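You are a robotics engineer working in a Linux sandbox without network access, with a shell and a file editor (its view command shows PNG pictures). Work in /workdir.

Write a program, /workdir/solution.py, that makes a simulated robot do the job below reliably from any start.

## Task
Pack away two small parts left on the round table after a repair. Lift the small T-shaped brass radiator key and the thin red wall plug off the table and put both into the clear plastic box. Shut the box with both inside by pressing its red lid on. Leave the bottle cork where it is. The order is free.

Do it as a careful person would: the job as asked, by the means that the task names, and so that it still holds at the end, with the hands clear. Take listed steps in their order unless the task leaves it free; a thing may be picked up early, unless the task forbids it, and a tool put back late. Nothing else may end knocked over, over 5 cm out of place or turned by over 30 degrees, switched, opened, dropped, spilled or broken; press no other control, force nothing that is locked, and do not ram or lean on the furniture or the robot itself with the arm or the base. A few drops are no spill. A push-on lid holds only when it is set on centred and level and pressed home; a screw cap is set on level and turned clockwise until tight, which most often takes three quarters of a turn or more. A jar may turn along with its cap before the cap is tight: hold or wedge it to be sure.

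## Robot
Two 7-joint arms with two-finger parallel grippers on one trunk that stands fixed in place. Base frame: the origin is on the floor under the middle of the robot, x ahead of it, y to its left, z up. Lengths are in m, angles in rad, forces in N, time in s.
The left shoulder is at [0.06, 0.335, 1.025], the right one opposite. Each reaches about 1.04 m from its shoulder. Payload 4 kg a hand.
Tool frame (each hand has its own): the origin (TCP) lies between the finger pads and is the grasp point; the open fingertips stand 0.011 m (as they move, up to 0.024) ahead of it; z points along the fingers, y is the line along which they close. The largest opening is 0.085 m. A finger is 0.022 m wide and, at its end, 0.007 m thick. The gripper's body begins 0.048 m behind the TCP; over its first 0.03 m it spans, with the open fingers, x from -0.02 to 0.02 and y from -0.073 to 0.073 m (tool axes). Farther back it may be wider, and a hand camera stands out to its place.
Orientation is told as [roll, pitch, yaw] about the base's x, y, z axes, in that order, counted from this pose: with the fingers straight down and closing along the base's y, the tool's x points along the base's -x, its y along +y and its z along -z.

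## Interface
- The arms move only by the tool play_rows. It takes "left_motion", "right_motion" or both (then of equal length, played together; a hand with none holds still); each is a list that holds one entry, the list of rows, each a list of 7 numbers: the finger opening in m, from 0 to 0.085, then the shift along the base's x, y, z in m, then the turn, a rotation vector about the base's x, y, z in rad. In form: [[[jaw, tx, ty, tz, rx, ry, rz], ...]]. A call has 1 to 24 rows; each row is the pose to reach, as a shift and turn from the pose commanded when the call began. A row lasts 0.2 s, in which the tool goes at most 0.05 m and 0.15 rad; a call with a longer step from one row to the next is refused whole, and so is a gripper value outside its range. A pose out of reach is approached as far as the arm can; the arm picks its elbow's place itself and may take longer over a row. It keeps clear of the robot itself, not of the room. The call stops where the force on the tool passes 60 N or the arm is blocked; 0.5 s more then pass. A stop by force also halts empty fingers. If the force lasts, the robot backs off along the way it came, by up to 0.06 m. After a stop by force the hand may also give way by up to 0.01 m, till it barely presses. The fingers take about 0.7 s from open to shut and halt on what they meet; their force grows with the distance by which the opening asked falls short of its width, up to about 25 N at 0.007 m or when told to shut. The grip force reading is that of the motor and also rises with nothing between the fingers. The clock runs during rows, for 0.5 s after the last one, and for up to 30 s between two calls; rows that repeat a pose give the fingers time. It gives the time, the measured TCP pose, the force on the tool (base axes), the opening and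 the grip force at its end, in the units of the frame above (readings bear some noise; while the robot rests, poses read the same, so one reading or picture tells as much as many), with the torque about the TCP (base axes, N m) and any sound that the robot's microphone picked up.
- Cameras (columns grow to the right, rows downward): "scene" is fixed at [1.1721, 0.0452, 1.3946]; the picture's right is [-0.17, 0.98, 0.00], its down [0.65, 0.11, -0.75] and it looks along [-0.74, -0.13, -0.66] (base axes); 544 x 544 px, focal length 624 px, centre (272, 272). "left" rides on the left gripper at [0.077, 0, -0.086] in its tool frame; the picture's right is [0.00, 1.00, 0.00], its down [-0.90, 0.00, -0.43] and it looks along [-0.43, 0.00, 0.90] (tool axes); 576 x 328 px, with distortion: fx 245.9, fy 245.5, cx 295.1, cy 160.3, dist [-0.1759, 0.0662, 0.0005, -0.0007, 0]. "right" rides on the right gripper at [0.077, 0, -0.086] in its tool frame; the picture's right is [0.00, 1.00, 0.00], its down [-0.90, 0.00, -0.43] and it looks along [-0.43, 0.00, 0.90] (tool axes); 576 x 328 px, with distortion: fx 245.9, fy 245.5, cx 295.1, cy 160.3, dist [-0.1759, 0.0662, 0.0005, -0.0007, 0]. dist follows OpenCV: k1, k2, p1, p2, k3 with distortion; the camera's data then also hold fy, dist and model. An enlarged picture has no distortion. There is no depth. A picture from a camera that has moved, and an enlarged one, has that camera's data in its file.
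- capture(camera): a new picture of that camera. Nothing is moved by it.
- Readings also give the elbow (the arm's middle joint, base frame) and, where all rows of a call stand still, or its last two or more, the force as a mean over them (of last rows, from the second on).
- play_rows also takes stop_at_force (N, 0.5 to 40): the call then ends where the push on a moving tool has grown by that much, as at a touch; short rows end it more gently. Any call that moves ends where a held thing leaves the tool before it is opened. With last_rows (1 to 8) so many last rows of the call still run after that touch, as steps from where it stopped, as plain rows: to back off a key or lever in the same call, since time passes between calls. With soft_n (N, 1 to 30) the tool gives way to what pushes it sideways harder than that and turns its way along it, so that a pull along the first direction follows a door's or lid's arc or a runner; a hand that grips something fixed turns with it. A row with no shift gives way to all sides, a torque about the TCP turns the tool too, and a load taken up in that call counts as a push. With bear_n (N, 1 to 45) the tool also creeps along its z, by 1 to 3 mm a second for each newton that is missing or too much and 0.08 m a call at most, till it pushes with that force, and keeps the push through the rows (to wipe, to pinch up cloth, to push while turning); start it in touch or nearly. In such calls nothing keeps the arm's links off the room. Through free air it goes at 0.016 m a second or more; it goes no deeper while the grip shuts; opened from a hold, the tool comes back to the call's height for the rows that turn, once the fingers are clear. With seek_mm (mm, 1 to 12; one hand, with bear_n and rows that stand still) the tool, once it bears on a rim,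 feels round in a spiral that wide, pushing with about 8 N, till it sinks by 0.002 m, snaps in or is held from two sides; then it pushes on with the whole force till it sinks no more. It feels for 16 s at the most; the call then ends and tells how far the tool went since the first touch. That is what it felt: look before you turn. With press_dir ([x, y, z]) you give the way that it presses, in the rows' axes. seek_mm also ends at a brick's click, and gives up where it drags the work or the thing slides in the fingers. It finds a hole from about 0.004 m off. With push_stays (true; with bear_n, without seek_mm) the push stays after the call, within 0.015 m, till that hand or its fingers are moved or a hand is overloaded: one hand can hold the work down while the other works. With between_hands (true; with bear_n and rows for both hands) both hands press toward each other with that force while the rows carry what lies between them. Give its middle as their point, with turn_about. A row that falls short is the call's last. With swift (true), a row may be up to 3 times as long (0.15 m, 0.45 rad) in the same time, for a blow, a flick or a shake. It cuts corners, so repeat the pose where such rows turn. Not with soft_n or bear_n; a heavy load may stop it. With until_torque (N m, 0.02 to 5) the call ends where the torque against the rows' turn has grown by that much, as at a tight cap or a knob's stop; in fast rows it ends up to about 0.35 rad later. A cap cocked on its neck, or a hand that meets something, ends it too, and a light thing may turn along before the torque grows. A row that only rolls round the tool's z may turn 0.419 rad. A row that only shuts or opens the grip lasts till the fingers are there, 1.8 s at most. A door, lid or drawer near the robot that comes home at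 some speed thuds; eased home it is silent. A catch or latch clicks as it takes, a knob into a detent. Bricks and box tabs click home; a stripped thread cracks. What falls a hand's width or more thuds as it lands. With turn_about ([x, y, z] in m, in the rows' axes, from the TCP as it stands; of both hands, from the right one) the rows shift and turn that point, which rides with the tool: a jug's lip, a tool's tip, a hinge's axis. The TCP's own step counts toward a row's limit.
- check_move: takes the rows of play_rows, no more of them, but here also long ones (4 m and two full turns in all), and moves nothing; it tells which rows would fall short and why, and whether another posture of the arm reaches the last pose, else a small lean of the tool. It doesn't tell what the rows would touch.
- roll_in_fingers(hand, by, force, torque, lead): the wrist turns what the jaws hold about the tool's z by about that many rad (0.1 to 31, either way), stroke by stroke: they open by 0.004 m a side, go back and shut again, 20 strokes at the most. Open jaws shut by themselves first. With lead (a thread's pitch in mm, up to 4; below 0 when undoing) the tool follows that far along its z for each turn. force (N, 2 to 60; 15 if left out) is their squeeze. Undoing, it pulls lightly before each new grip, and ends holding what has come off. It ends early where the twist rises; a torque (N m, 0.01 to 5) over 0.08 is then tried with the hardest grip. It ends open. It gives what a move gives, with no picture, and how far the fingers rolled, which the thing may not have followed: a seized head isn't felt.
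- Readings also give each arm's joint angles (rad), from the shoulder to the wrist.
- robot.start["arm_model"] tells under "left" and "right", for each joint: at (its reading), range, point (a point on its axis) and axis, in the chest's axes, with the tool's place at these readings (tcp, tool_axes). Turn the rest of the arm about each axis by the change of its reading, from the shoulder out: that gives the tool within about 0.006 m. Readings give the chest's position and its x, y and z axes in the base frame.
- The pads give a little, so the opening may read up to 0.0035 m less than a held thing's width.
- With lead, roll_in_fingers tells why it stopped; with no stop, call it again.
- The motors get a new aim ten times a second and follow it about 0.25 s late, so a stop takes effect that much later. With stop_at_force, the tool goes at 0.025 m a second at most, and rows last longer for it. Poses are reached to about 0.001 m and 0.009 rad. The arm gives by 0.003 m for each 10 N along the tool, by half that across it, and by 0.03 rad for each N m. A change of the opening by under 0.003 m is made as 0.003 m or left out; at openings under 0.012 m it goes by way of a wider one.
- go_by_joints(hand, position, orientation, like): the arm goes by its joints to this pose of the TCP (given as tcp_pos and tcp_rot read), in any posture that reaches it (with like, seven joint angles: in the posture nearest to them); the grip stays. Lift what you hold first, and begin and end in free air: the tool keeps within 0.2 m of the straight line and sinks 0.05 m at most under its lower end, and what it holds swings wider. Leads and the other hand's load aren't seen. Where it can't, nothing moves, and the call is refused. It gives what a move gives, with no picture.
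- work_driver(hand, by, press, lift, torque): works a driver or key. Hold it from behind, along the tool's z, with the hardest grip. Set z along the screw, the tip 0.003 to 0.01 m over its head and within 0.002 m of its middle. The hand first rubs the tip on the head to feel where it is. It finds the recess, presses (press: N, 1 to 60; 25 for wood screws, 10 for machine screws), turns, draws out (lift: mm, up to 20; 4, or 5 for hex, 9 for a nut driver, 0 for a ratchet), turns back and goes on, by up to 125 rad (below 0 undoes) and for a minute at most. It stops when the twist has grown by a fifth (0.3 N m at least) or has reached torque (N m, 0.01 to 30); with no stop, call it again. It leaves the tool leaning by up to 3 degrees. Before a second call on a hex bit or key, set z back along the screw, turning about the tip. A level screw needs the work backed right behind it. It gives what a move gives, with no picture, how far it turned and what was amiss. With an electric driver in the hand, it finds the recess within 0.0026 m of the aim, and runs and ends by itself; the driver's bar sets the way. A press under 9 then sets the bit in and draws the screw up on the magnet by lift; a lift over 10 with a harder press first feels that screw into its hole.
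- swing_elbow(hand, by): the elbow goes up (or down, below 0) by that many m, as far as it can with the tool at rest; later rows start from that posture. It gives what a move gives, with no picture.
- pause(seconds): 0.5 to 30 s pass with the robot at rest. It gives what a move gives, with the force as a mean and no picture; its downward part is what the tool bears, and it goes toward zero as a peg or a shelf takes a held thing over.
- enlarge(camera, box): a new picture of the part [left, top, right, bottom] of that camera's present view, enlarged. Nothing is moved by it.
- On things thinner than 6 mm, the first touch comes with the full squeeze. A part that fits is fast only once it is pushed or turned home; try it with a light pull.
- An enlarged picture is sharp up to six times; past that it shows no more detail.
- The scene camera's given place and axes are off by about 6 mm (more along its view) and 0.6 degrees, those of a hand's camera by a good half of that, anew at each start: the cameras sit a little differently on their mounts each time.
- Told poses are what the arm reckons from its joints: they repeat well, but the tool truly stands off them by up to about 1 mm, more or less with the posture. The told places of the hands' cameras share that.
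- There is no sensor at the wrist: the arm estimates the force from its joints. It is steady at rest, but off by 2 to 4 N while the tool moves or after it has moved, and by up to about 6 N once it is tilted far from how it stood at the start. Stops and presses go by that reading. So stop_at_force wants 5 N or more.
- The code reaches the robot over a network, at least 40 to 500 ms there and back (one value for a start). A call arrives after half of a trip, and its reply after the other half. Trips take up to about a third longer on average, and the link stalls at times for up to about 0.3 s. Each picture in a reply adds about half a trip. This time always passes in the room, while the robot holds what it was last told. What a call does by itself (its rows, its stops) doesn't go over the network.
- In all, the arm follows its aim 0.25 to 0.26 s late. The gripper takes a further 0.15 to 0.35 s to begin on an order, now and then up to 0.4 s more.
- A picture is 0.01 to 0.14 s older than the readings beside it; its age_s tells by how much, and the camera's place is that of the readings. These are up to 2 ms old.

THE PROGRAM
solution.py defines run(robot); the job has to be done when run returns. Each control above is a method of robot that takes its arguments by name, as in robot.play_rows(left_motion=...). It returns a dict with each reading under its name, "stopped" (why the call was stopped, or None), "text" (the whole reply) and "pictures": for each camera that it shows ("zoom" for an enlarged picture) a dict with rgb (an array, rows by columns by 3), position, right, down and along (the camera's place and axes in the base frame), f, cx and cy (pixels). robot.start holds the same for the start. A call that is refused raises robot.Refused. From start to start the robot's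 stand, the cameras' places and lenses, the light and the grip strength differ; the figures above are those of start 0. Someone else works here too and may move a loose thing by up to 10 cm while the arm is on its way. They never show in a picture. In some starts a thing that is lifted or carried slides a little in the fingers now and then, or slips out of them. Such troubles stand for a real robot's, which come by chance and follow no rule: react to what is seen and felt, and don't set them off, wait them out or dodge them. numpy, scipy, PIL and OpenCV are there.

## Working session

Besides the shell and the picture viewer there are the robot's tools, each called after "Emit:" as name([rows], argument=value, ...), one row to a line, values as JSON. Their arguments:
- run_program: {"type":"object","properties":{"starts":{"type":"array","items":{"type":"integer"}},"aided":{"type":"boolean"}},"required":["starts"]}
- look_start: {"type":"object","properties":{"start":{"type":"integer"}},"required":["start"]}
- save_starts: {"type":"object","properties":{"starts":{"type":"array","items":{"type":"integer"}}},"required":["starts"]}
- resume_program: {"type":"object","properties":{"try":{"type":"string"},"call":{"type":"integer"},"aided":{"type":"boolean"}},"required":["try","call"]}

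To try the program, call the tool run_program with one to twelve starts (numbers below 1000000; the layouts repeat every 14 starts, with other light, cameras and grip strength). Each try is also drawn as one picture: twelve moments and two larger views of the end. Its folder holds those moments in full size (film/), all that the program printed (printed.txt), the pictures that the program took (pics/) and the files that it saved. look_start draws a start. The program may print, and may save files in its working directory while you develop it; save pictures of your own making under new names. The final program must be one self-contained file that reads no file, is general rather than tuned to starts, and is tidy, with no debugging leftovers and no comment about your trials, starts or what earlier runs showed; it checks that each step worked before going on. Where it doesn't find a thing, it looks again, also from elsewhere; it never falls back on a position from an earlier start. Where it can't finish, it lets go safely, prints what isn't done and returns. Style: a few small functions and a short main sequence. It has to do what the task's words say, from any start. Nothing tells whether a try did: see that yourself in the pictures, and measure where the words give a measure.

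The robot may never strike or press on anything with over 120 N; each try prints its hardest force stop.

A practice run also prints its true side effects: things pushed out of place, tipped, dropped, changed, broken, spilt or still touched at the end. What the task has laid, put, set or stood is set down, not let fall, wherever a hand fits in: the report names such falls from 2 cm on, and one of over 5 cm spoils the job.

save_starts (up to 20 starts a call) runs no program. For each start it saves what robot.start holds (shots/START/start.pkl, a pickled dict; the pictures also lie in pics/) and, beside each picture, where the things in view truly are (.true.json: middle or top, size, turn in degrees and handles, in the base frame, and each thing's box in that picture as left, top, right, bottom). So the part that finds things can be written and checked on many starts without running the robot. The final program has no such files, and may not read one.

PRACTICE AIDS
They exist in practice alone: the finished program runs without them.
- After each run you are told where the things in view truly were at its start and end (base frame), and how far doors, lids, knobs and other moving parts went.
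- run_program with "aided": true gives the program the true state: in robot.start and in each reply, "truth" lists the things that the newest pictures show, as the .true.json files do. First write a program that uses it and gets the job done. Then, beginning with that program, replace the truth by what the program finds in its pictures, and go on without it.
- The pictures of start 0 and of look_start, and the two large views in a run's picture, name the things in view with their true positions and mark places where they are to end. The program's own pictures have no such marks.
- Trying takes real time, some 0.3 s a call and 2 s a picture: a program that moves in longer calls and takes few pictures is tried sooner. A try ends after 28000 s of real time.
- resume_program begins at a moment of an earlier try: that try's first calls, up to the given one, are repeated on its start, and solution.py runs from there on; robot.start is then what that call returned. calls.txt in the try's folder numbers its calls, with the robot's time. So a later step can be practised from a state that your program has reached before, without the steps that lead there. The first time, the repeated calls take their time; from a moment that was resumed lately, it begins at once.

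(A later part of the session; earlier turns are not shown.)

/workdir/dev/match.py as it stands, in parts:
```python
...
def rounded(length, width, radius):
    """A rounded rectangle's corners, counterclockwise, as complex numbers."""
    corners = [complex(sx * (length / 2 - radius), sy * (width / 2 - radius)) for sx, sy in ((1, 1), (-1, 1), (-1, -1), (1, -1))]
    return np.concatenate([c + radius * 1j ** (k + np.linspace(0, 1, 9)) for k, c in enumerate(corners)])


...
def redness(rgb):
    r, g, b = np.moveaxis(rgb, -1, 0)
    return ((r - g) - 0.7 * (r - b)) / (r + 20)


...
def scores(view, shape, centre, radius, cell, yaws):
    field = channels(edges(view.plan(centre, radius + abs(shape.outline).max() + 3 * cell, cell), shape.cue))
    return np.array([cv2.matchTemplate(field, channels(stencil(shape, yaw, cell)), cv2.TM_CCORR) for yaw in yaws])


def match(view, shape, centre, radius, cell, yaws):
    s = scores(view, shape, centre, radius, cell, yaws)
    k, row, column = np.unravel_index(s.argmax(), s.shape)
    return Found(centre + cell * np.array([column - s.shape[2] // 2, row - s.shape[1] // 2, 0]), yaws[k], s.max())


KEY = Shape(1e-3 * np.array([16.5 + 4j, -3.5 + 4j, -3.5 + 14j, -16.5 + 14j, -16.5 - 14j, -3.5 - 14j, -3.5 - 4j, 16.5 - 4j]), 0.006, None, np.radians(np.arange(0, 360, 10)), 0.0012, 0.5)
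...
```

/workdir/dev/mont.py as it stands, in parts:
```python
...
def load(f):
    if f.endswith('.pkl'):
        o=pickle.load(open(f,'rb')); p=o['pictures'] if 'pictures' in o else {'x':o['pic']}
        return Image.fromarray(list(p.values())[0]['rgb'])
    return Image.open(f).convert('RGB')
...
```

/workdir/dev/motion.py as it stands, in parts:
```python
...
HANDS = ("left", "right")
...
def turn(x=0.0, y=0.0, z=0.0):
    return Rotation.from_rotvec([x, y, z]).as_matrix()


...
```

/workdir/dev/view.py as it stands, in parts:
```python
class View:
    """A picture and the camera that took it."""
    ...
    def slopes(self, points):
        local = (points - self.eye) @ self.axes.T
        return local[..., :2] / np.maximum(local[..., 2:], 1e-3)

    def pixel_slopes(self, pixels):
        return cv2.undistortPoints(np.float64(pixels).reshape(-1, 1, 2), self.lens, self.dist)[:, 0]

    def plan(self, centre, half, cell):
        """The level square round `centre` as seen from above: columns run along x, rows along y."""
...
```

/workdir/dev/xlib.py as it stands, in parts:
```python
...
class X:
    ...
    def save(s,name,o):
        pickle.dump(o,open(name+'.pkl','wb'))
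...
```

```bash
cd /workdir && cat > dev/t2.py <<'EOF'
exec(open('dev/motion.py').read()); exec(open('dev/view.py').read()); exec(open('dev/match.py').read())
import pickle,glob,sys,time
from scipy.spatial import ConvexHull
from PIL import Image
for s in range(20):
    st=pickle.load(open(f'shots/{s}/start.pkl','rb'))
    for h in HANDS:
        R=Rotation.from_euler('xyz',st[h+'_tcp_rot']).as_matrix()@np.diag([-1,1,-1]); p=st['pictures'][h]
        print(s,h,np.round(R.T@(p['position']-np.array(st[h+'_tcp_pos'])),3),np.round(R.T@p['along'],2),p['f'],p['cx'],p['cy'],p['rgb'].shape,np.round(st[h+'_tcp_pos'],2),np.round(st[h+'_tcp_rot'],2),end=' || ' if h=='left' else '\n') if h=='left' or 1 else 0
ims=[]
for s in (3,5,6,10):
  r=[]
  for tag in ('lid_top','lid_low','watch_set'):
    o=pickle.load(open(sorted(glob.glob(f'runs/009_start{s}/*{tag}.pkl'))[0],'rb'))
    f=redness(o['pic']['rgb'].astype('f')); r.append(np.clip(np.dstack([f*900,-f*900,0*f]),0,255))
  ims.append(np.hstack(r))
Image.fromarray(np.vstack(ims).astype('uint8')).save('/tmp/m.png')
EOF
python dev/t2.py
```

```text
0 left [ 0.077  0.001 -0.086] [-0.43  0.    0.9 ] 245.9 295.1 160.3 (328, 576, 3) [0.44 0.15 1.11] [0. 0. 0.] || 0 right [ 0.076  0.    -0.087] [-0.43  0.    0.9 ] 245.9 295.1 160.3 (328, 576, 3) [ 0.43 -0.15  1.08] [ 0. -0.  0.]
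1 left [ 0.076 -0.    -0.086] [-0.43  0.    0.9 ] 245.9 295.1 160.3 (328, 576, 3) [0.4  0.23 1.11] [0. 0. 0.] || 1 right [ 0.077 -0.001 -0.087] [-0.43  0.    0.9 ] 245.9 295.1 160.3 (328, 576, 3) [ 0.42 -0.2   1.13] [0. 0. 0.]
2 left [ 0.077 -0.001 -0.087] [-0.43 -0.    0.9 ] 245.9 295.1 160.3 (328, 576, 3) [0.39 0.24 1.1 ] [ 0. -0.  0.] || 2 right [ 0.077  0.    -0.084] [-0.43 -0.    0.9 ] 245.9 295.1 160.3 (328, 576, 3) [ 0.45 -0.11  1.08] [0. 0. 0.]
3 left [ 0.077 -0.001 -0.087] [-0.43  0.    0.9 ] 245.9 295.1 160.3 (328, 576, 3) [0.43 0.17 1.11] [0. 0. 0.] || 3 right [ 0.078  0.    -0.087] [-0.43  0.    0.9 ] 245.9 295.1 160.3 (328, 576, 3) [ 0.5  -0.22  1.03] [ 0. -0.  0.]
4 left [ 0.077  0.    -0.086] [-0.43 -0.    0.9 ] 245.9 295.1 160.3 (328, 576, 3) [0.41 0.21 1.13] [ 0. -0.  0.] || 4 right [ 0.076 -0.    -0.087] [-0.43 -0.    0.9 ] 245.9 295.1 160.3 (328, 576, 3) [ 0.42 -0.18  1.09] [ 0. -0.  0.]
5 left [ 0.077  0.    -0.086] [-0.43 -0.    0.9 ] 245.9 295.1 160.3 (328, 576, 3) [0.46 0.28 1.07] [0. 0. 0.] || 5 right [ 0.076  0.    -0.087] [-0.43 -0.    0.9 ] 245.9 295.1 160.3 (328, 576, 3) [ 0.45 -0.1   1.06] [0. 0. 0.]
6 left [ 0.077 -0.    -0.086] [-0.43  0.    0.9 ] 245.9 295.1 160.3 (328, 576, 3) [0.51 0.2  1.04] [0. 0. 0.] || 6 right [ 0.078 -0.    -0.087] [-0.43 -0.    0.9 ] 245.9 295.1 160.3 (328, 576, 3) [ 0.51 -0.18  1.03] [0. 0. 0.]
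7 left [ 0.076  0.    -0.086] [-0.43 -0.    0.9 ] 245.9 295.1 160.3 (328, 576, 3) [0.5  0.22 1.03] [ 0. -0.  0.] || 7 right [ 0.077 -0.001 -0.087] [-0.43 -0.    0.9 ] 245.9 295.1 160.3 (328, 576, 3) [ 0.44 -0.13  1.06] [0. 0. 0.]
8 left [ 0.077  0.    -0.087] [-0.43  0.    0.9 ] 245.9 295.1 160.3 (328, 576, 3) [0.41 0.21 1.09] [ 0. -0.  0.] || 8 right [ 0.076  0.001 -0.086] [-0.43 -0.    0.9 ] 245.9 295.1 160.3 (328, 576, 3) [ 0.44 -0.12  1.08] [0. 0. 0.]
9 left [ 0.077 -0.001 -0.087] [-0.43  0.    0.9 ] 245.9 295.1 160.3 (328, 576, 3) [0.43 0.15 1.1 ] [0. 0. 0.] || 9 right [ 0.078  0.001 -0.087] [-0.43  0.    0.9 ] 245.9 295.1 160.3 (328, 576, 3) [ 0.41 -0.21  1.13] [ 0. -0.  0.]
10 left [ 0.077  0.001 -0.086] [-0.43 -0.    0.9 ] 245.9 295.1 160.3 (328, 576, 3) [0.48 0.25 1.04] [0. 0. 0.] || 10 right [ 0.076  0.001 -0.087] [-0.43 -0.    0.9 ] 245.9 295.1 160.3 (328, 576, 3) [ 0.45 -0.12  1.12] [0. 0. 0.]
11 left [ 0.077 -0.    -0.087] [-0.43  0.    0.9 ] 245.9 295.1 160.3 (328, 576, 3) [0.47 0.27 1.04] [0. 0. 0.] || 11 right [ 0.077  0.    -0.087] [-0.43  0.    0.9 ] 245.9 295.1 160.3 (328, 576, 3) [ 0.45 -0.11  1.13] [ 0. -0.  0.]
12 left [ 0.078  0.    -0.086] [-0.43 -0.    0.9 ] 245.9 295.1 160.3 (328, 576, 3) [0.47 0.27 1.05] [0. 0. 0.] || 12 right [ 0.077  0.001 -0.087] [-0.43 -0.    0.9 ] 245.9 295.1 160.3 (328, 576, 3) [ 0.43 -0.17  1.07] [ 0. -0.  0.]
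13 left [ 0.076 -0.    -0.086] [-0.43  0.    0.9 ] 245.9 295.1 160.3 (328, 576, 3) [0.46 0.29 1.1 ] [ 0. -0. -0.] || 13 right [ 0.077 -0.001 -0.087] [-0.43  0.    0.9 ] 245.9 295.1 160.3 (328, 576, 3) [ 0.43 -0.16  1.07] [0. 0. 0.]
14 left [ 0.076  0.    -0.086] [-0.43  0.    0.9 ] 245.9 295.1 160.3 (328, 576, 3) [0.52 0.15 1.03] [0. 0. 0.] || 14 right [ 0.076 -0.001 -0.087] [-0.43  0.    0.9 ] 245.9 295.1 160.3 (328, 576, 3) [ 0.43 -0.16  1.1 ] [ 0. -0.  0.]
15 left [ 0.076  0.    -0.087] [-0.43  0.    0.9 ] 245.9 295.1 160.3 (328, 576, 3) [0.41 0.2  1.08] [0. 0. 0.] || 15 right [ 0.076 -0.001 -0.087] [-0.43 -0.    0.9 ] 245.9 295.1 160.3 (328, 576, 3) [ 0.43 -0.17  1.07] [0. 0. 0.]
16 left [ 0.077 -0.    -0.086] [-0.43 -0.    0.9 ] 245.9 295.1 160.3 (328, 576, 3) [0.46 0.3  1.09] [-0. -0. -0.] || 16 right [ 0.078  0.001 -0.087] [-0.43 -0.    0.9 ] 245.9 295.1 160.3 (328, 576, 3) [ 0.51 -0.2   1.05] [ 0.  0. -0.]
17 left [ 0.077  0.001 -0.086] [-0.43 -0.    0.9 ] 245.9 295.1 160.3 (328, 576, 3) [0.5  0.21 1.02] [ 0.  0. -0.] || 17 right [ 0.076 -0.001 -0.087] [-0.43 -0.    0.9 ] 245.9 295.1 160.3 (328, 576, 3) [ 0.43 -0.17  1.07] [ 0. -0.  0.]
18 left [ 0.076  0.    -0.087] [-0.43 -0.    0.9 ] 245.9 295.1 160.3 (328, 576, 3) [0.51 0.2  1.05] [0. 0. 0.] || 18 right [ 0.077 -0.001 -0.087] [-0.43 -0.    0.9 ] 245.9 295.1 160.3 (328, 576, 3) [ 0.42 -0.19  1.13] [0. 0. 0.]
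19 left [ 0.077  0.001 -0.086] [-0.43 -0.    0.9 ] 245.9 295.1 160.3 (328, 576, 3) [0.49 0.24 1.07] [0. 0. 0.] || 19 right [ 0.076  0.001 -0.087] [-0.43  0.    0.9 ] 245.9 295.1 160.3 (328, 576, 3) [ 0.44 -0.13  1.06] [ 0.  0. -0.]
```

View /tmp/m.png

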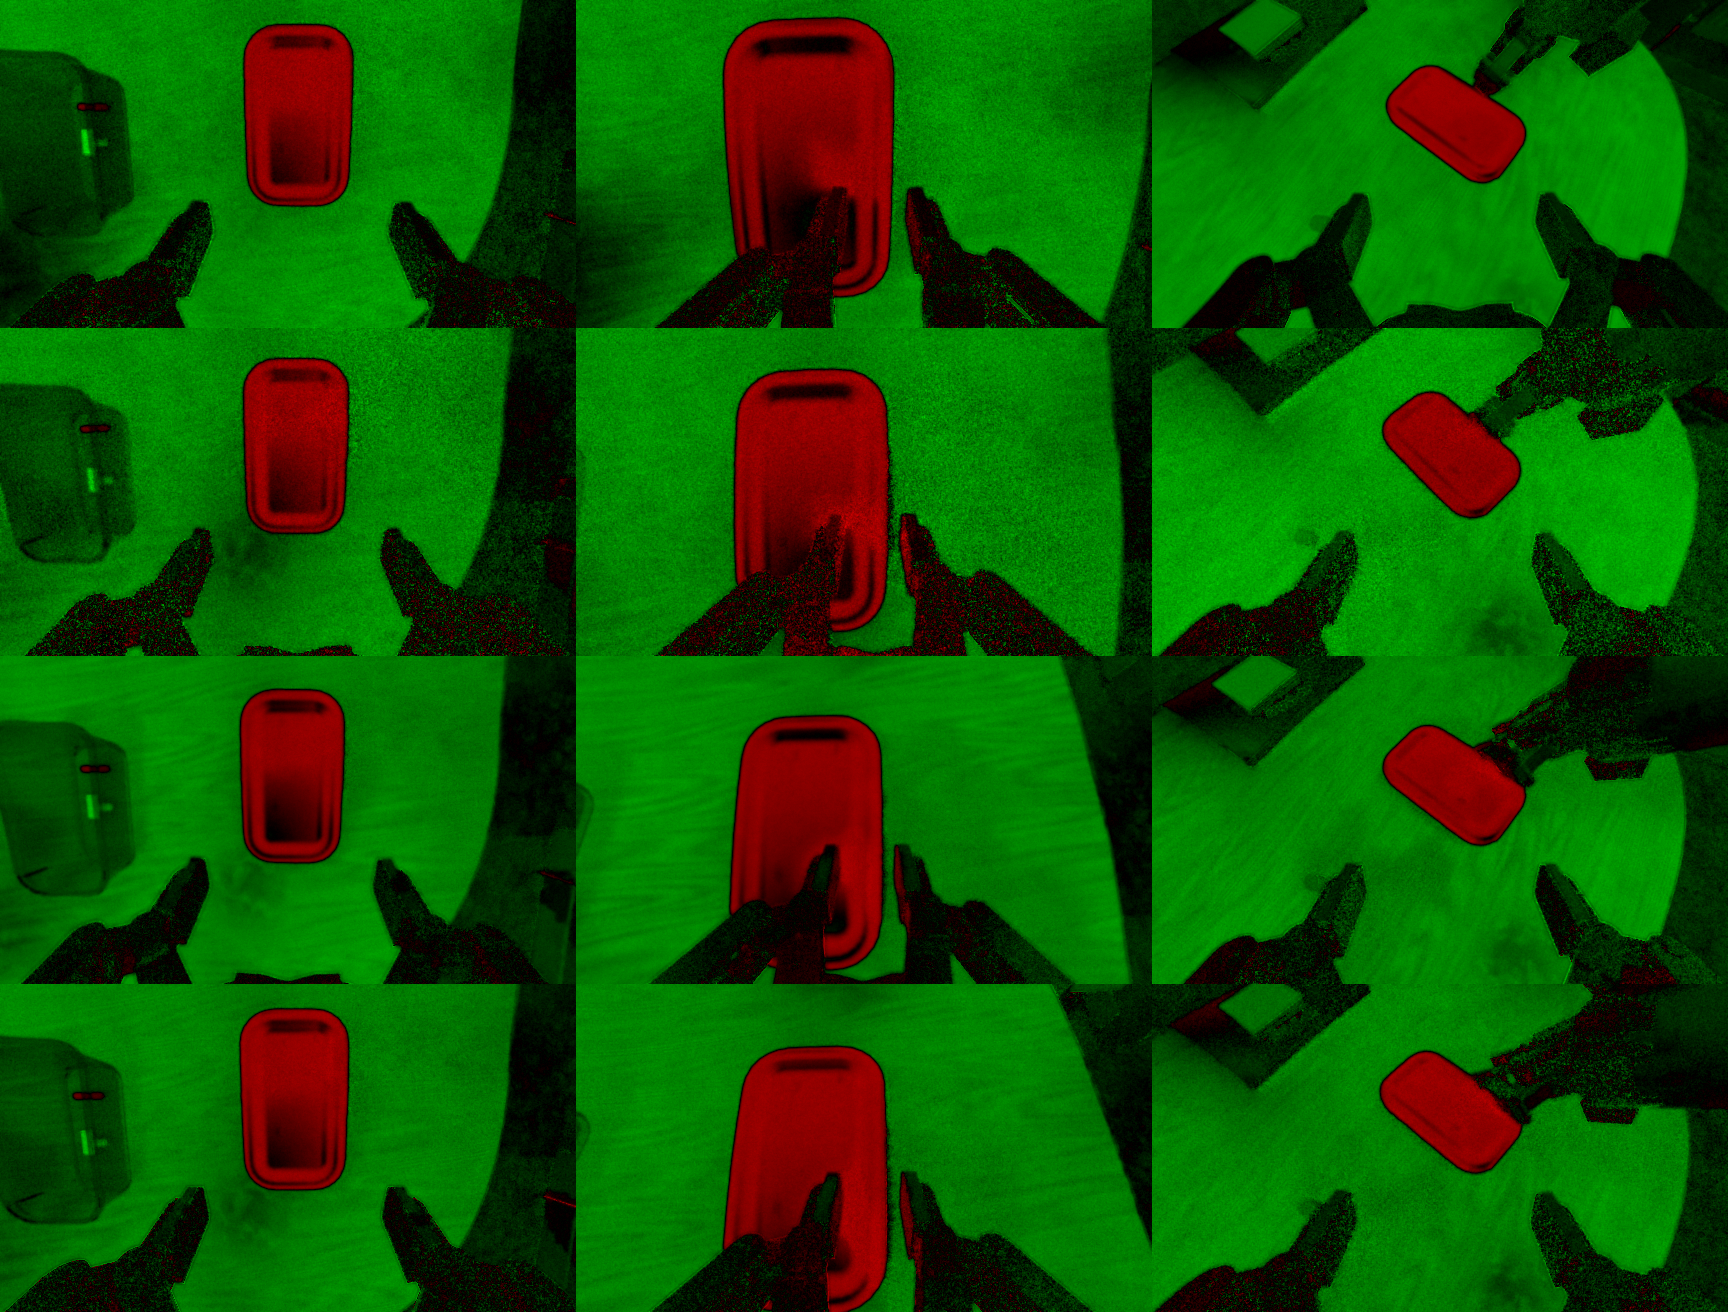

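```bash
cd /workdir && cat > dev/t3.py <<'EOF'
exec(open('dev/motion.py').read()); exec(open('dev/view.py').read()); exec(open('dev/match.py').read())
import pickle,glob,sys,time
from scipy.spatial import ConvexHull
from PIL import Image
def red_border(view):
    red = cv2.GaussianBlur(redness(view.rgb), (0, 0), 0.8)
    mask = (red > 0.03) & (view.rgb[..., 0] - view.rgb[..., 1] > 22)
    mask = cv2.morphologyEx(np.uint8(mask), cv2.MORPH_OPEN, np.ones((3, 3)))
    rings = sorted(cv2.findContours(mask, cv2.RETR_EXTERNAL, cv2.CHAIN_APPROX_NONE)[0], key=cv2.contourArea)
    rings=[r for r in rings if cv2.contourArea(r)>60]
    u, v = np.concatenate(rings)[:, 0].T
    high, low = cv2.dilate(red, np.ones((5, 5)))[v, u], cv2.erode(red, np.ones((5, 5)))[v, u]
    rise = ((cv2.Sobel(red, -1, 1, 0) + 1j * cv2.Sobel(red, -1, 0, 1)) / 8)[v, u]
    step = ((high + low) / 2 - red[v, u]) / np.conj(rise + 1e-9)
    points = (u + 1j * v + step)[(low < -0.05) & (high>0.04) & (abs(step) < 1.5)]
    return np.c_[points.real, points.imag]
def model(q):
    L,W,r,inset,h,j=q*1e-3
    return np.concatenate([np.c_[o.real,o.imag,np.full(len(o),z)] for o,z in ((rounded(L-2*inset,W-2*inset,r-inset),0.0085),(rounded(L,W,r),h),(rounded(L-2*j,W-2*j,r-j),-0.0085))])
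def resid(view,pts,M,x):
    hull=ConvexHull(view.slopes(M@turn(*x[3:]).T+x[:3])).equations
    return (pts@hull[:,:2].T+hull[:,2]).max(1)*view.lens[0,0]
def fit(view,pts,M,x0):
    r=least_squares(lambda x:resid(view,pts,M,x),x0,loss='soft_l1',f_scale=1,x_scale=[.001]*3+[.01]*3,max_nfev=30)
    r=least_squares(lambda x:resid(view,pts,M,x),r.x,loss='cauchy',f_scale=.4,x_scale=[.001]*3+[.01]*3,max_nfev=30)
    return r.x,r.fun
def load(tags,ss=range(3,15)):
    D=[]
    for tag in tags:
      for s in ss:
        fs=sorted(glob.glob(f'runs/009_start{s}/*{tag}.pkl'))
        if not fs: continue
        o=pickle.load(open(fs[-1 if tag=='right_lid_held' else 0],'rb')); t=o['truth']['lid']; v=View(o['pic'])
        x=np.r_[t['centre'],0,-0.057*(t['centre'][2]<0.77),np.radians(t['yaw'])]
        pts=v.pixel_slopes(red_border(v)); 
        pts=pts[abs(resid(v,pts,model(Q0),x))<15]
        D.append(dict(tag=tag,s=s,view=v,pts=pts[::2],x=x.copy(),true=x,tilt=t['tilt']))
    return D
Q0=np.array([170,98,26,3,5,0.])
if __name__=='__main__':
    D=load(['lid_top','lid_low','right_lid_held','watch_shut','watch_lid'])
    q=Q0.copy()
    for d in D: d['x'],d['r']=fit(d['view'],d['pts'],model(q),d['x'])
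    # joint Gauss-Newton with Schur complement
    for it in range(6):
        H=np.eye(6)*0.05; g=np.eye(6)*0.05@(q-Q0)
        for d in D:
            f=lambda z:resid(d['view'],d['pts'],model(z[:6]),z[6:]*([1e-3]*3+[1e-2]*3))
            z=np.r_[q,d['x']/([1e-3]*3+[1e-2]*3)]; r=f(z); J=np.array([(f(z+e*0.02)-r)/0.02 for e in np.eye(12)]).T
            w=1/(1+(r/0.4)**2)/0.3**2/10
            A=J.T@(w[:,None]*J); b=J.T@(w*r)
            Wp=np.array([1/3**2]*3+[1/0.6**2]*3) * (1 if d['tag'] in('lid_top','lid_low','watch_shut') else np.array([1,1,1,.05,.05,1]))
            A[6:,6:]+=np.diag(Wp); b[6:]+=Wp*(z[6:]-d['true']/([1e-3]*3+[1e-2]*3))
            K=A[:6,6:]@np.linalg.inv(A[6:,6:]); H+=A[:6,:6]-K@A[6:,:6]; g+=b[:6]-K@b[6:]
        q=q-np.linalg.solve(H,g); print(np.round(q,2))
        for d in D: d['x'],d['r']=fit(d['view'],d['pts'],model(q),d['x'])
    for tag in dict.fromkeys(d['tag'] for d in D):
        E=np.array([(d['x']-d['true'])*([1e3]*3+[57.3]*3) for d in D if d['tag']==tag])
        print(tag,'mean',np.round(E.mean(0),2),'sd',np.round(E.std(0),2),'res',np.round(np.mean([np.median(abs(d['r'])) for d in D if d['tag']==tag]),2))
        for k in (2,3,4): print('    ',np.round(E[:,k],1))
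    print([d['tilt'] for d in D if d['tag']=='watch_lid'])
EOF
time python dev/t3.py
```

```text
[172.28  99.4   30.36   3.82   4.21   0.34]
[172.02  99.27  30.48   3.36   4.76   0.38]
[172.02  99.27  30.53   3.38   4.77   0.38]
[172.06  99.29  30.56   3.45   4.73   0.37]
[172.05  99.28  30.57   3.47   4.73   0.36]
[172.07  99.29  30.57   3.51   4.71   0.36]
lid_top mean [ 0.43 -1.    1.11 -0.13 -0.14 -0.04] sd [2.18 1.51 4.43 0.35 0.29 0.29] res 0.14
     [ 5.7  6.  -2.8 -4.2  0.3  0.1  7.5  6.2  1.1 -7.5 -1.   1.9]
     [-0.2 -0.1  0.4  0.  -0.4  0.3 -0.6 -0.  -0.5 -0.2 -0.7  0.4]
     [-0.5  0.4 -0.1 -0.1 -0.4  0.3 -0.4 -0.4 -0.2  0.  -0.2  0. ]
lid_low mean [ 0.1  -0.64  1.92  0.46  0.05  0.06] sd [1.92 1.28 4.45 0.3  0.32 0.28] res 0.17
     [ 6.9  5.8 -1.5 -3.6 -0.3  1.7  9.1  6.6  2.5 -6.5 -0.1  2.6]
     [0.2 0.5 0.4 1.1 0.1 0.4 0.2 0.4 0.8 0.5 0.  0.7]
     [ 0.1  0.4  0.3  0.4 -0.3 -0.3 -0.2 -0.5 -0.2  0.4  0.1  0.5]
right_lid_held mean [-0.73  0.15  1.61 -1.2   0.17 -0.1 ] sd [1.85 1.26 4.6  0.93 1.2  0.43] res 0.18
     [ 6.7  5.7 -2.4 -4.4 -0.7  1.5  9.1  6.9  1.5 -6.5 -0.2  2.2]
     [-1.  -0.1 -1.4 -0.5 -1.1 -2.  -1.  -0.7 -1.  -3.8 -1.4 -0.4]
     [ 0.   0.4 -0.4 -0.2 -0.5  2.5 -0.3 -0.2 -0.9  2.9 -0.8 -0.6]
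watch_shut mean [ 0.54 -0.52 -1.14 -0.41 -0.6   0.08] sd [2.18 3.58 2.68 0.38 0.32 0.34] res 0.17
     [-4.1  1.5 -1.4  1.2  2.1  0.5 -3.7 -5.2]
     [-0.3 -0.6 -0.5 -1.1 -0.2 -0.8  0.2 -0.2]
     [-0.3 -0.7 -0.8 -1.  -0.6 -1.  -0.3 -0.1]
watch_lid mean [ 0.31 -1.18 -2.36  0.55 -0.66  0.67] sd [2.18 3.18 2.91 0.86 1.16 0.47] res 0.14
     [-5.  -1.4  0.4 -2.5  1.2  1.3 -6.   0.9 -6.7 -0.9 -3.7 -6. ]
     [ 0.8  0.7  1.1  0.5  0.5 -0.5  0.2  1.5  1.  -1.5  0.4  1.9]
     [-1.2 -1.  -1.1 -1.2 -1.4  2.2 -0.7 -1.5 -1.2  1.6 -0.8 -1.5]
[0, 0, 0, 0, 0, 3, 0, 0, 0, 3, 1, 0]
real	0m8.920s
user	0m8.562s
sys	0m0.231s
```

```bash
cd /workdir && cat > dev/t4.py <<'EOF'
src=open('dev/t3.py').read().replace("__name__=='__main__'","False"); exec(src)
q=np.array([172.07,99.29,30.57,3.51,4.71,0.36])
D=load(['lid_low','right_lid_held','watch_lid'],[3,4,9,14])
ims=[]
for d in D:
    v=d['view']; x,r=fit(v,d['pts'],model(q),d['x'])
    px=cv2.projectPoints(np.c_[d['pts'],np.ones(len(r))],np.zeros(3),np.zeros(3),v.lens,v.dist)[0][:,0]
    im=cv2.resize(v.rgb.astype('uint8'),None,fx=2,fy=2,interpolation=cv2.INTER_CUBIC); c=px.mean(0)
    for p,e in zip(px,r):
        n=(p-c)/np.linalg.norm(p-c); a=(p+.5)*2-.5; b=a+n*np.clip(e,-2,2)*20
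        cv2.line(im,tuple(np.int32(a)),tuple(np.int32(b)),(0,255,0) if e>0 else (0,200,255),1)
    u=int(c[0]*2); ims.append(im[:,max(0,u-220):max(0,u-220)+440]); print(d['tag'],d['s'],np.round((x-d['true'])*([1e3]*3+[57.3]*3),1))
Image.fromarray(np.vstack([np.hstack(ims[i:i+4]) for i in (0,4)]+[np.hstack(ims[8:])[:400]])).save('/tmp/m.png')
EOF
python dev/t4.py
```

```text
lid_low 3 [ 0.7 -2.6  6.9  0.2  0.1 -0.5]
lid_low 4 [-3.9  0.3  5.8  0.5  0.4 -0. ]
lid_low 9 [-2.  -0.6  9.1  0.2 -0.2  0.2]
lid_low 14 [ 1.5 -1.1  2.6  0.7  0.5  0.3]
right_lid_held 3 [ 0.4 -2.2  6.7 -1.   0.  -0.5]
right_lid_held 4 [-4.   0.5  5.7 -0.1  0.4 -0.3]
right_lid_held 9 [-3.  -0.1  9.1 -1.  -0.3  0.1]
right_lid_held 14 [ 0.4 -0.1  2.2 -0.4 -0.6  0.2]
watch_lid 3 [ 0.5 -7.6 -5.   0.8 -1.2  1.3]
watch_lid 4 [ 1.2 -1.2 -1.4  0.7 -1.   0.6]
watch_lid 9 [-4.  -2.8 -6.   0.2 -0.7  0.7]
watch_lid 14 [ 0.1  1.7 -6.   1.9 -1.5  1.3]
```

View /tmp/m.png

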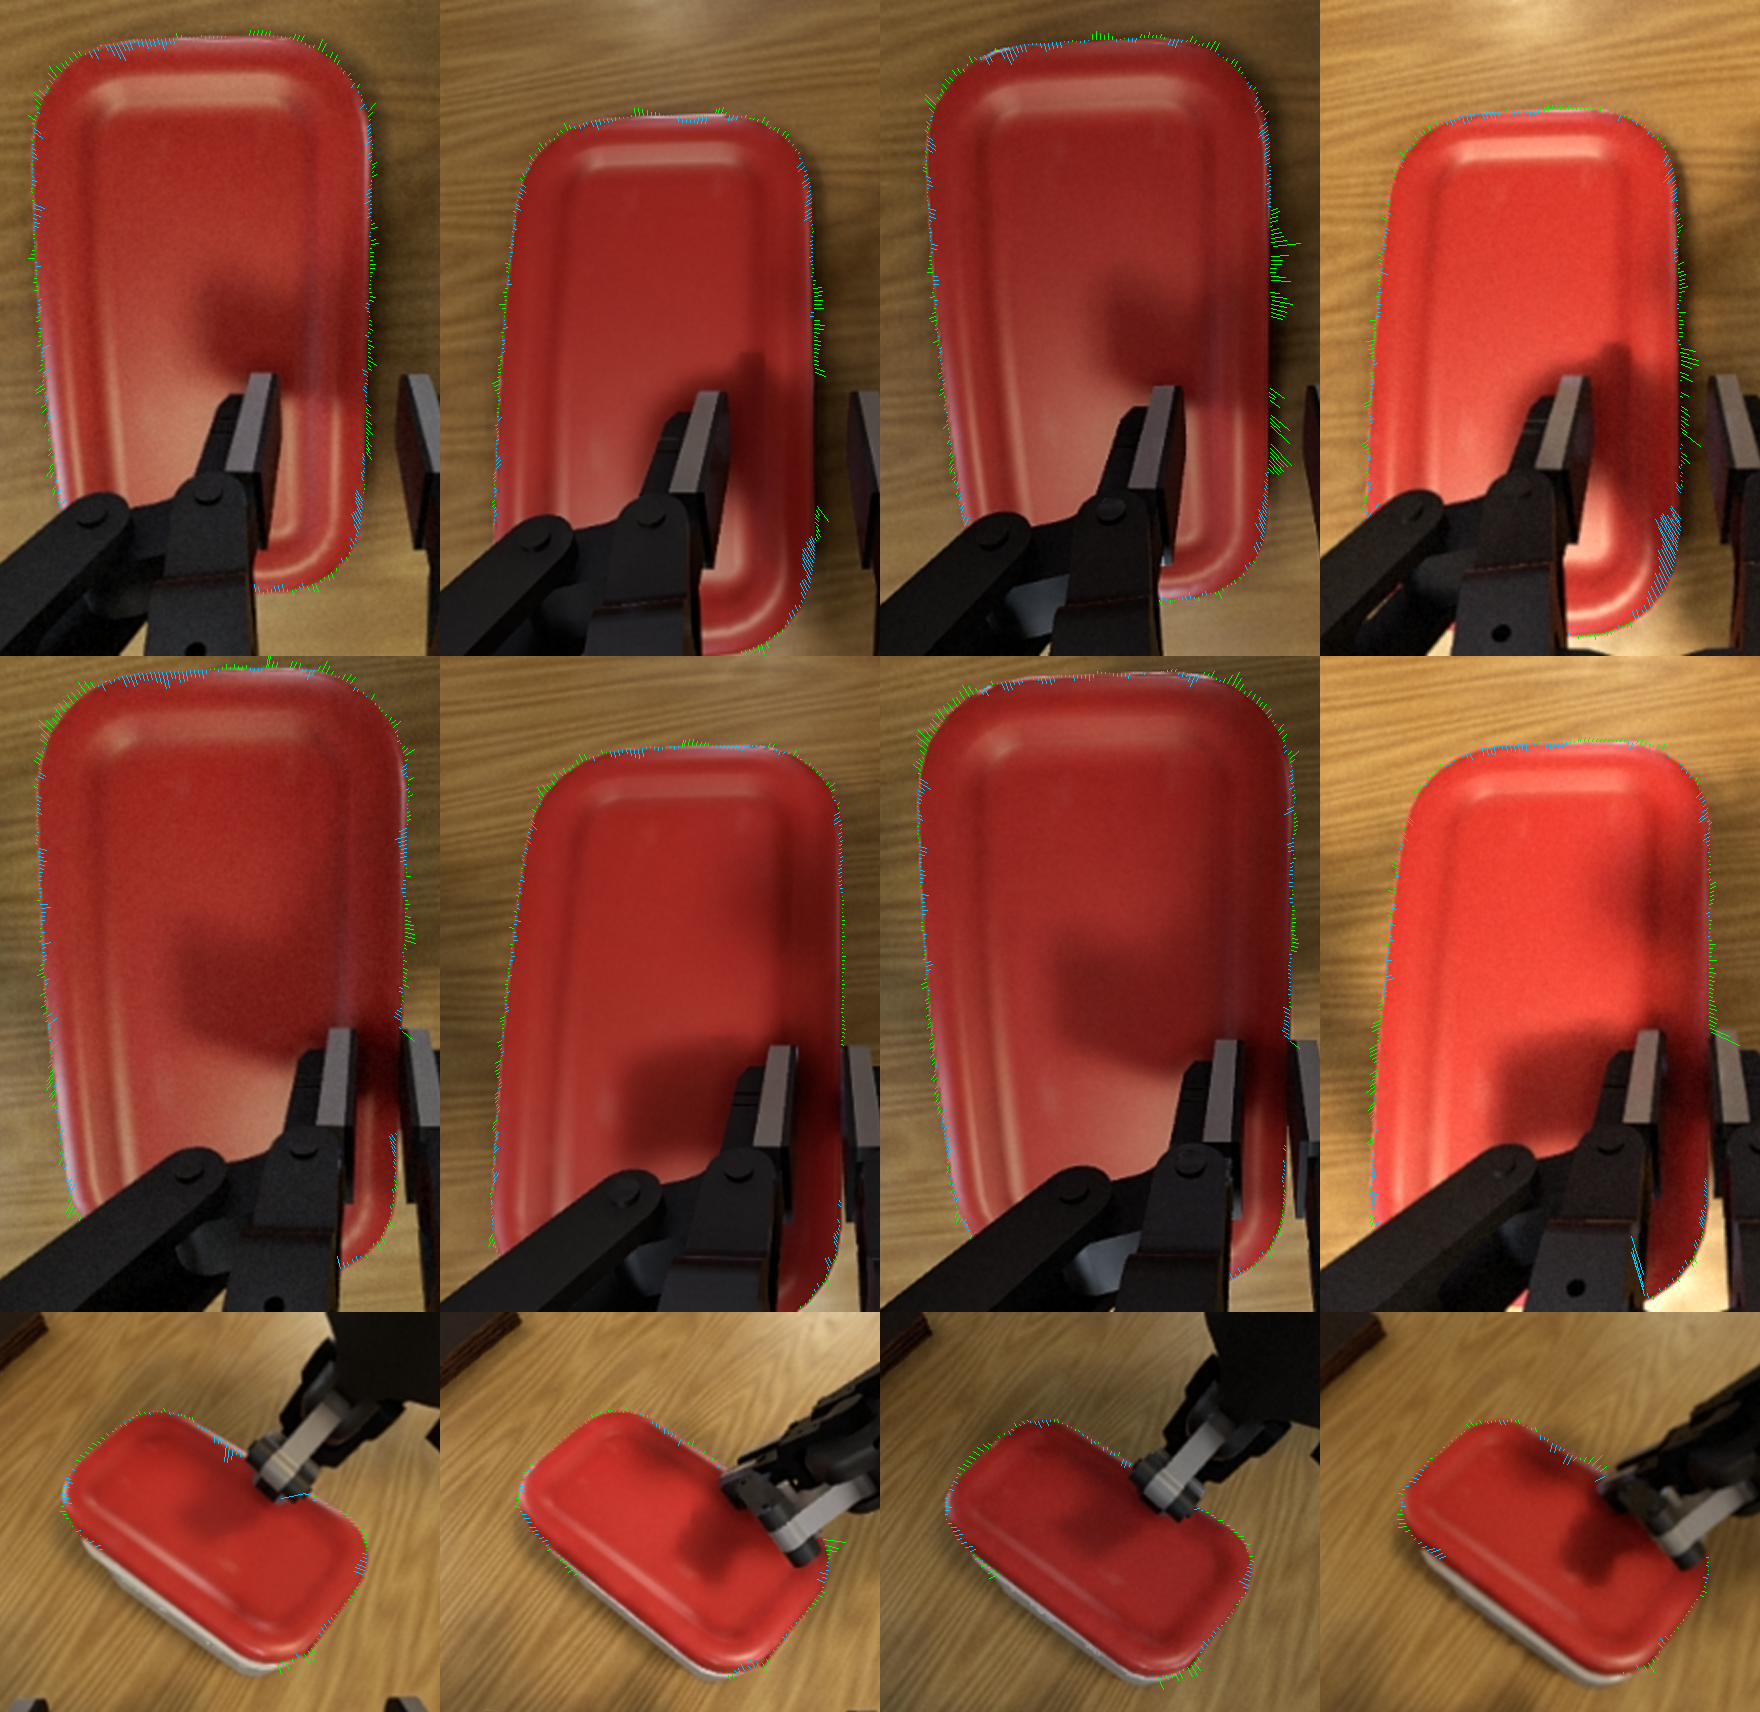

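```bash
cd /workdir && cat > dev/t5.py <<'EOF'
src=open('dev/t3.py').read().replace("__name__=='__main__'","False").replace("low < -0.05","low < LOW"); LOW=float(__import__('sys').argv[1]); exec(src)
def model(q):
    L,W,r,a,b,j=q*1e-3
    rings=[(a*(1-np.cos(t)),0.0085-b*(1-np.sin(t))) for t in np.radians([0,30,60,90])]+[(j,-0.0085)]
    return np.concatenate([np.c_[o.real,o.imag,np.full(len(o),z)] for i,z in rings for o in [rounded(L-2*i,W-2*i,r-i)]])
Q0=np.array([171,99,30,5,5,0.])
SS=[3,4,5,6,7,9,10,11,13,14]
D=load(['lid_top','lid_low','right_lid_held'],SS)
S=np.array([1e-3]*3+[1e-2]*3)
def res(d,q,mount,dx):
    v=d['view']; M=model(q); x=d['true']+dx*S; P=M@turn(*x[3:]).T+x[:3]
    loc=((P-v.eye)@v.axes.T+mount[:3]*1e-3)@turn(*mount[3:]*1e-2).T
    hull=ConvexHull(loc[:,:2]/loc[:,2:]).equations
    return (d['pts']@hull[:,:2].T+hull[:,2]).max(1)*v.lens[0,0]
n=6+6*len(SS)+6*len(D); z=np.zeros(n); z[:6]=Q0
prior=np.r_[[3]*6,([4]*3+[.6]*3)*len(SS),np.concatenate([[.6,.6,.4,.3,.3,.3] if d['tag']!='right_lid_held' else [.7,.7,.6,.5,.6,.6] for d in D])]; z0=z.copy()
for it in range(14):
    H=np.diag(1/prior**2); g=(z-z0)/prior**2; c=5 if it<3 else 1 if it<6 else .4
    for k,d in enumerate(D):
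        idx=np.r_[0:6,6+6*SS.index(d['s'])+np.arange(6),6+6*len(SS)+6*k+np.arange(6)]
        f=lambda y:res(d,y[:6],y[6:12],y[12:]); y=z[idx]; r=f(y); J=np.array([(f(y+e*.02)-r)/.02 for e in np.eye(18)]).T
        w=1/(1+(r/c)**2)/0.25**2/8; H[np.ix_(idx,idx)]+=J.T@(w[:,None]*J); g[idx]+=J.T@(w*r)
    z-=np.linalg.solve(H,g)
q=z[:6]; print(np.round(q,2)); print(np.round(z[6:6+6*len(SS)].reshape(-1,6),1))
for d in D: d['x'],d['r']=fit(d['view'],d['pts'],model(q),d['true'])
for tag in dict.fromkeys(d['tag'] for d in D):
    E=np.array([(d['x']-d['true'])*([1e3]*3+[57.3]*3) for d in D if d['tag']==tag])
    print(tag,'mean',np.round(E.mean(0),2),'sd',np.round(E.std(0),2),'res',np.round(np.mean([np.median(abs(d['r'])) for d in D if d['tag']==tag]),2))
    for k in (2,3,4): print('    ',np.round(E[:,k],1))
EOF
(python dev/t5.py -0.05 > /tmp/a.txt & python dev/t5.py -0.08 > /tmp/b.txt; wait); cat /tmp/a.txt; grep -v '^ *\[\[* *-*[0-9]\.[0-9] .*\]\]*$' /tmp/b.txt; grep -h "^#" runs/01[12]_start*/log.txt | grep -c "left the tool"
```

```text
[170.92  98.79  30.21   2.04   2.54   0.  ]
[[ 2.4  0.1 -5.6  0.   0.3  0.8]
 [-0.2  2.5 -5.3 -0.4  0.1  0.3]
 [-0.3 -0.6  2.8  0.2  0.7  0.6]
 [-2.1  2.3  4.7  0.1 -0.   0.7]
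 [ 1.1  3.5  0.6  0.5  0.6 -0.6]
 [ 0.1  3.  -7.3  0.3  0.3 -0.3]
 [-1.  -0.8 -5.7  0.6  0.4 -0. ]
 [-0.2 -0.5 -0.9  0.5  0.1  0.2]
 [-0.1 -2.9  0.6  0.4  1.   0. ]
 [ 0.8 -0.8 -1.4  0.2  0.2 -0.1]]
lid_top mean [ 0.4  -1.03  1.81 -0.14 -0.24 -0.08] sd [2.31 1.51 3.86 0.29 0.25 0.28] res 0.14
     [ 5.4  5.7 -3.  -4.4  0.1  7.2  5.9  0.8 -1.2  1.6]
     [-0.2 -0.1  0.3  0.  -0.3 -0.4 -0.1 -0.3 -0.6  0.3]
     [-0.5  0.4 -0.2 -0.2 -0.4 -0.5 -0.4 -0.3 -0.3 -0.1]
lid_low mean [ 0.08 -0.85  1.66  0.3   0.08  0.01] sd [2.12 1.32 3.93 0.31 0.31 0.25] res 0.16
     [ 5.7  4.7 -2.6 -4.7 -1.4  7.9  5.4  1.3 -1.2  1.5]
     [ 0.2  0.3  0.2  0.9 -0.   0.1  0.2  0.7 -0.1  0.6]
     [ 0.1  0.4  0.3  0.4 -0.3 -0.1 -0.4 -0.2  0.1  0.5]
right_lid_held mean [-0.77 -0.17  1.2  -1.08 -0.32 -0.14] sd [2.02 1.36 4.21 0.4  0.35 0.37] res 0.17
     [ 5.4  4.5 -3.6 -5.5 -1.9  7.7  5.6  0.3 -1.5  1. ]
     [-1.2 -0.3 -1.7 -0.8 -1.3 -1.2 -0.9 -1.1 -1.6 -0.7]
     [ 0.   0.4 -0.3 -0.2 -0.5 -0.2 -0.2 -0.8 -0.8 -0.5]
[170.95  98.82  30.25   1.77   2.12   0.  ]
 [-0.  -1.2  3.  -0.1  0.6  0.4]
 [-0.   2.8 -7.1  0.2  0.4 -0.3]
lid_top mean [ 0.43 -0.99  1.57 -0.29 -0.14 -0.13] sd [2.3  1.51 3.89 0.41 0.35 0.29] res 0.13
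lid_low mean [-0.02 -0.72  1.35  0.11 -0.07 -0.09] sd [2.18 1.37 3.97 0.27 0.3  0.25] res 0.14
right_lid_held mean [-0.71 -0.21  0.93 -0.97 -0.24 -0.11] sd [2.06 1.35 4.2  0.34 0.39 0.41] res 0.15
     [-1.  -0.3 -1.3 -0.6 -1.3 -1.1 -0.8 -1.2 -1.4 -0.7]
7
```

```bash
cd /workdir && cat > dev/t6.py <<'EOF'
exec(open('dev/motion.py').read()); exec(open('dev/view.py').read()); exec(open('dev/match.py').read())
import pickle,glob,sys,time,itertools
cv2.setNumThreads(1)
from PIL import Image
tags='top_key pre_key low_key left_in_box left_park left_watch_box'.split()
data=[]
for tag in tags:
    for s in range(3,15,2):
        o=pickle.load(open(sorted(glob.glob(f'runs/009_start{s}/*{tag}.pkl'))[0],'rb')); data.append((tag,View(o['pic']),np.array(o['truth']['radiator key']['centre'])))
def keyshape(i): 
    a,b,c,d=16.5-i,4-i,14-i,3.5+i
    return KEY._replace(outline=1e-3*np.array([a+b*1j,-d+b*1j,-d+c*1j,-a+c*1j,-a-c*1j,-d-c*1j,-d-b*1j,a-b*1j]))
if sys.argv[1]=='size':
  for i in (0,0.5,1):
    for h in (0.004,0.008):
        sh=keyshape(i); out={}
        for tag,v,c in data: out.setdefault(tag,[]).append(match(v,sh,np.r_[c[:2],c[2]-0.004+h],0.012,0.0012,sh.turns).score)
        print(i,h,{t:(round(float(np.mean(x)),2),round(float(min(x)),2)) for t,x in out.items()})
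else:
    ims=[]
    for tag,v,c in data:
        C=np.array([0.7,0.05,0.756]); shape=KEY
        S=scores(v,shape,C,0.35,shape.cell,shape.turns).max(0)
        n=S.shape[0]//2; X,Y=np.meshgrid(C[0]+(np.arange(2*n+1)-n)*shape.cell,C[1]+(np.arange(2*n+1)-n)*shape.cell)
        S[np.hypot(X-c[0],Y-c[1])<0.04]=0; k=S.argmax()
        ims.append(v.plan(np.array([X.flat[k],Y.flat[k],0.756]),0.03,0.0004))
    Image.fromarray(np.vstack([np.hstack(ims[i:i+9]) for i in range(0,36,9)]).astype('uint8')).save('/tmp/m.png')
EOF
(python dev/t6.py size & python dev/t6.py false; wait)
```

```text
0 0.004 {'top_key': (0.73, 0.66), 'pre_key': (0.59, 0.56), 'low_key': (0.67, 0.62), 'left_in_box': (0.63, 0.61), 'left_park': (0.56, 0.48), 'left_watch_box': (0.71, 0.62)}
0 0.008 {'top_key': (0.72, 0.66), 'pre_key': (0.58, 0.55), 'low_key': (0.63, 0.58), 'left_in_box': (0.63, 0.6), 'left_park': (0.55, 0.46), 'left_watch_box': (0.7, 0.63)}
0.5 0.004 {'top_key': (0.71, 0.63), 'pre_key': (0.65, 0.58), 'low_key': (0.71, 0.67), 'left_in_box': (0.62, 0.59), 'left_park': (0.55, 0.42), 'left_watch_box': (0.68, 0.63)}
0.5 0.008 {'top_key': (0.71, 0.63), 'pre_key': (0.62, 0.56), 'low_key': (0.66, 0.63), 'left_in_box': (0.62, 0.59), 'left_park': (0.54, 0.43), 'left_watch_box': (0.68, 0.63)}
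1 0.004 {'top_key': (0.7, 0.64), 'pre_key': (0.71, 0.67), 'low_key': (0.71, 0.66), 'left_in_box': (0.62, 0.58), 'left_park': (0.56, 0.45), 'left_watch_box': (0.7, 0.66)}
1 0.008 {'top_key': (0.7, 0.62), 'pre_key': (0.68, 0.6), 'low_key': (0.65, 0.59), 'left_in_box': (0.61, 0.58), 'left_park': (0.56, 0.46), 'left_watch_box': (0.69, 0.65)}
```

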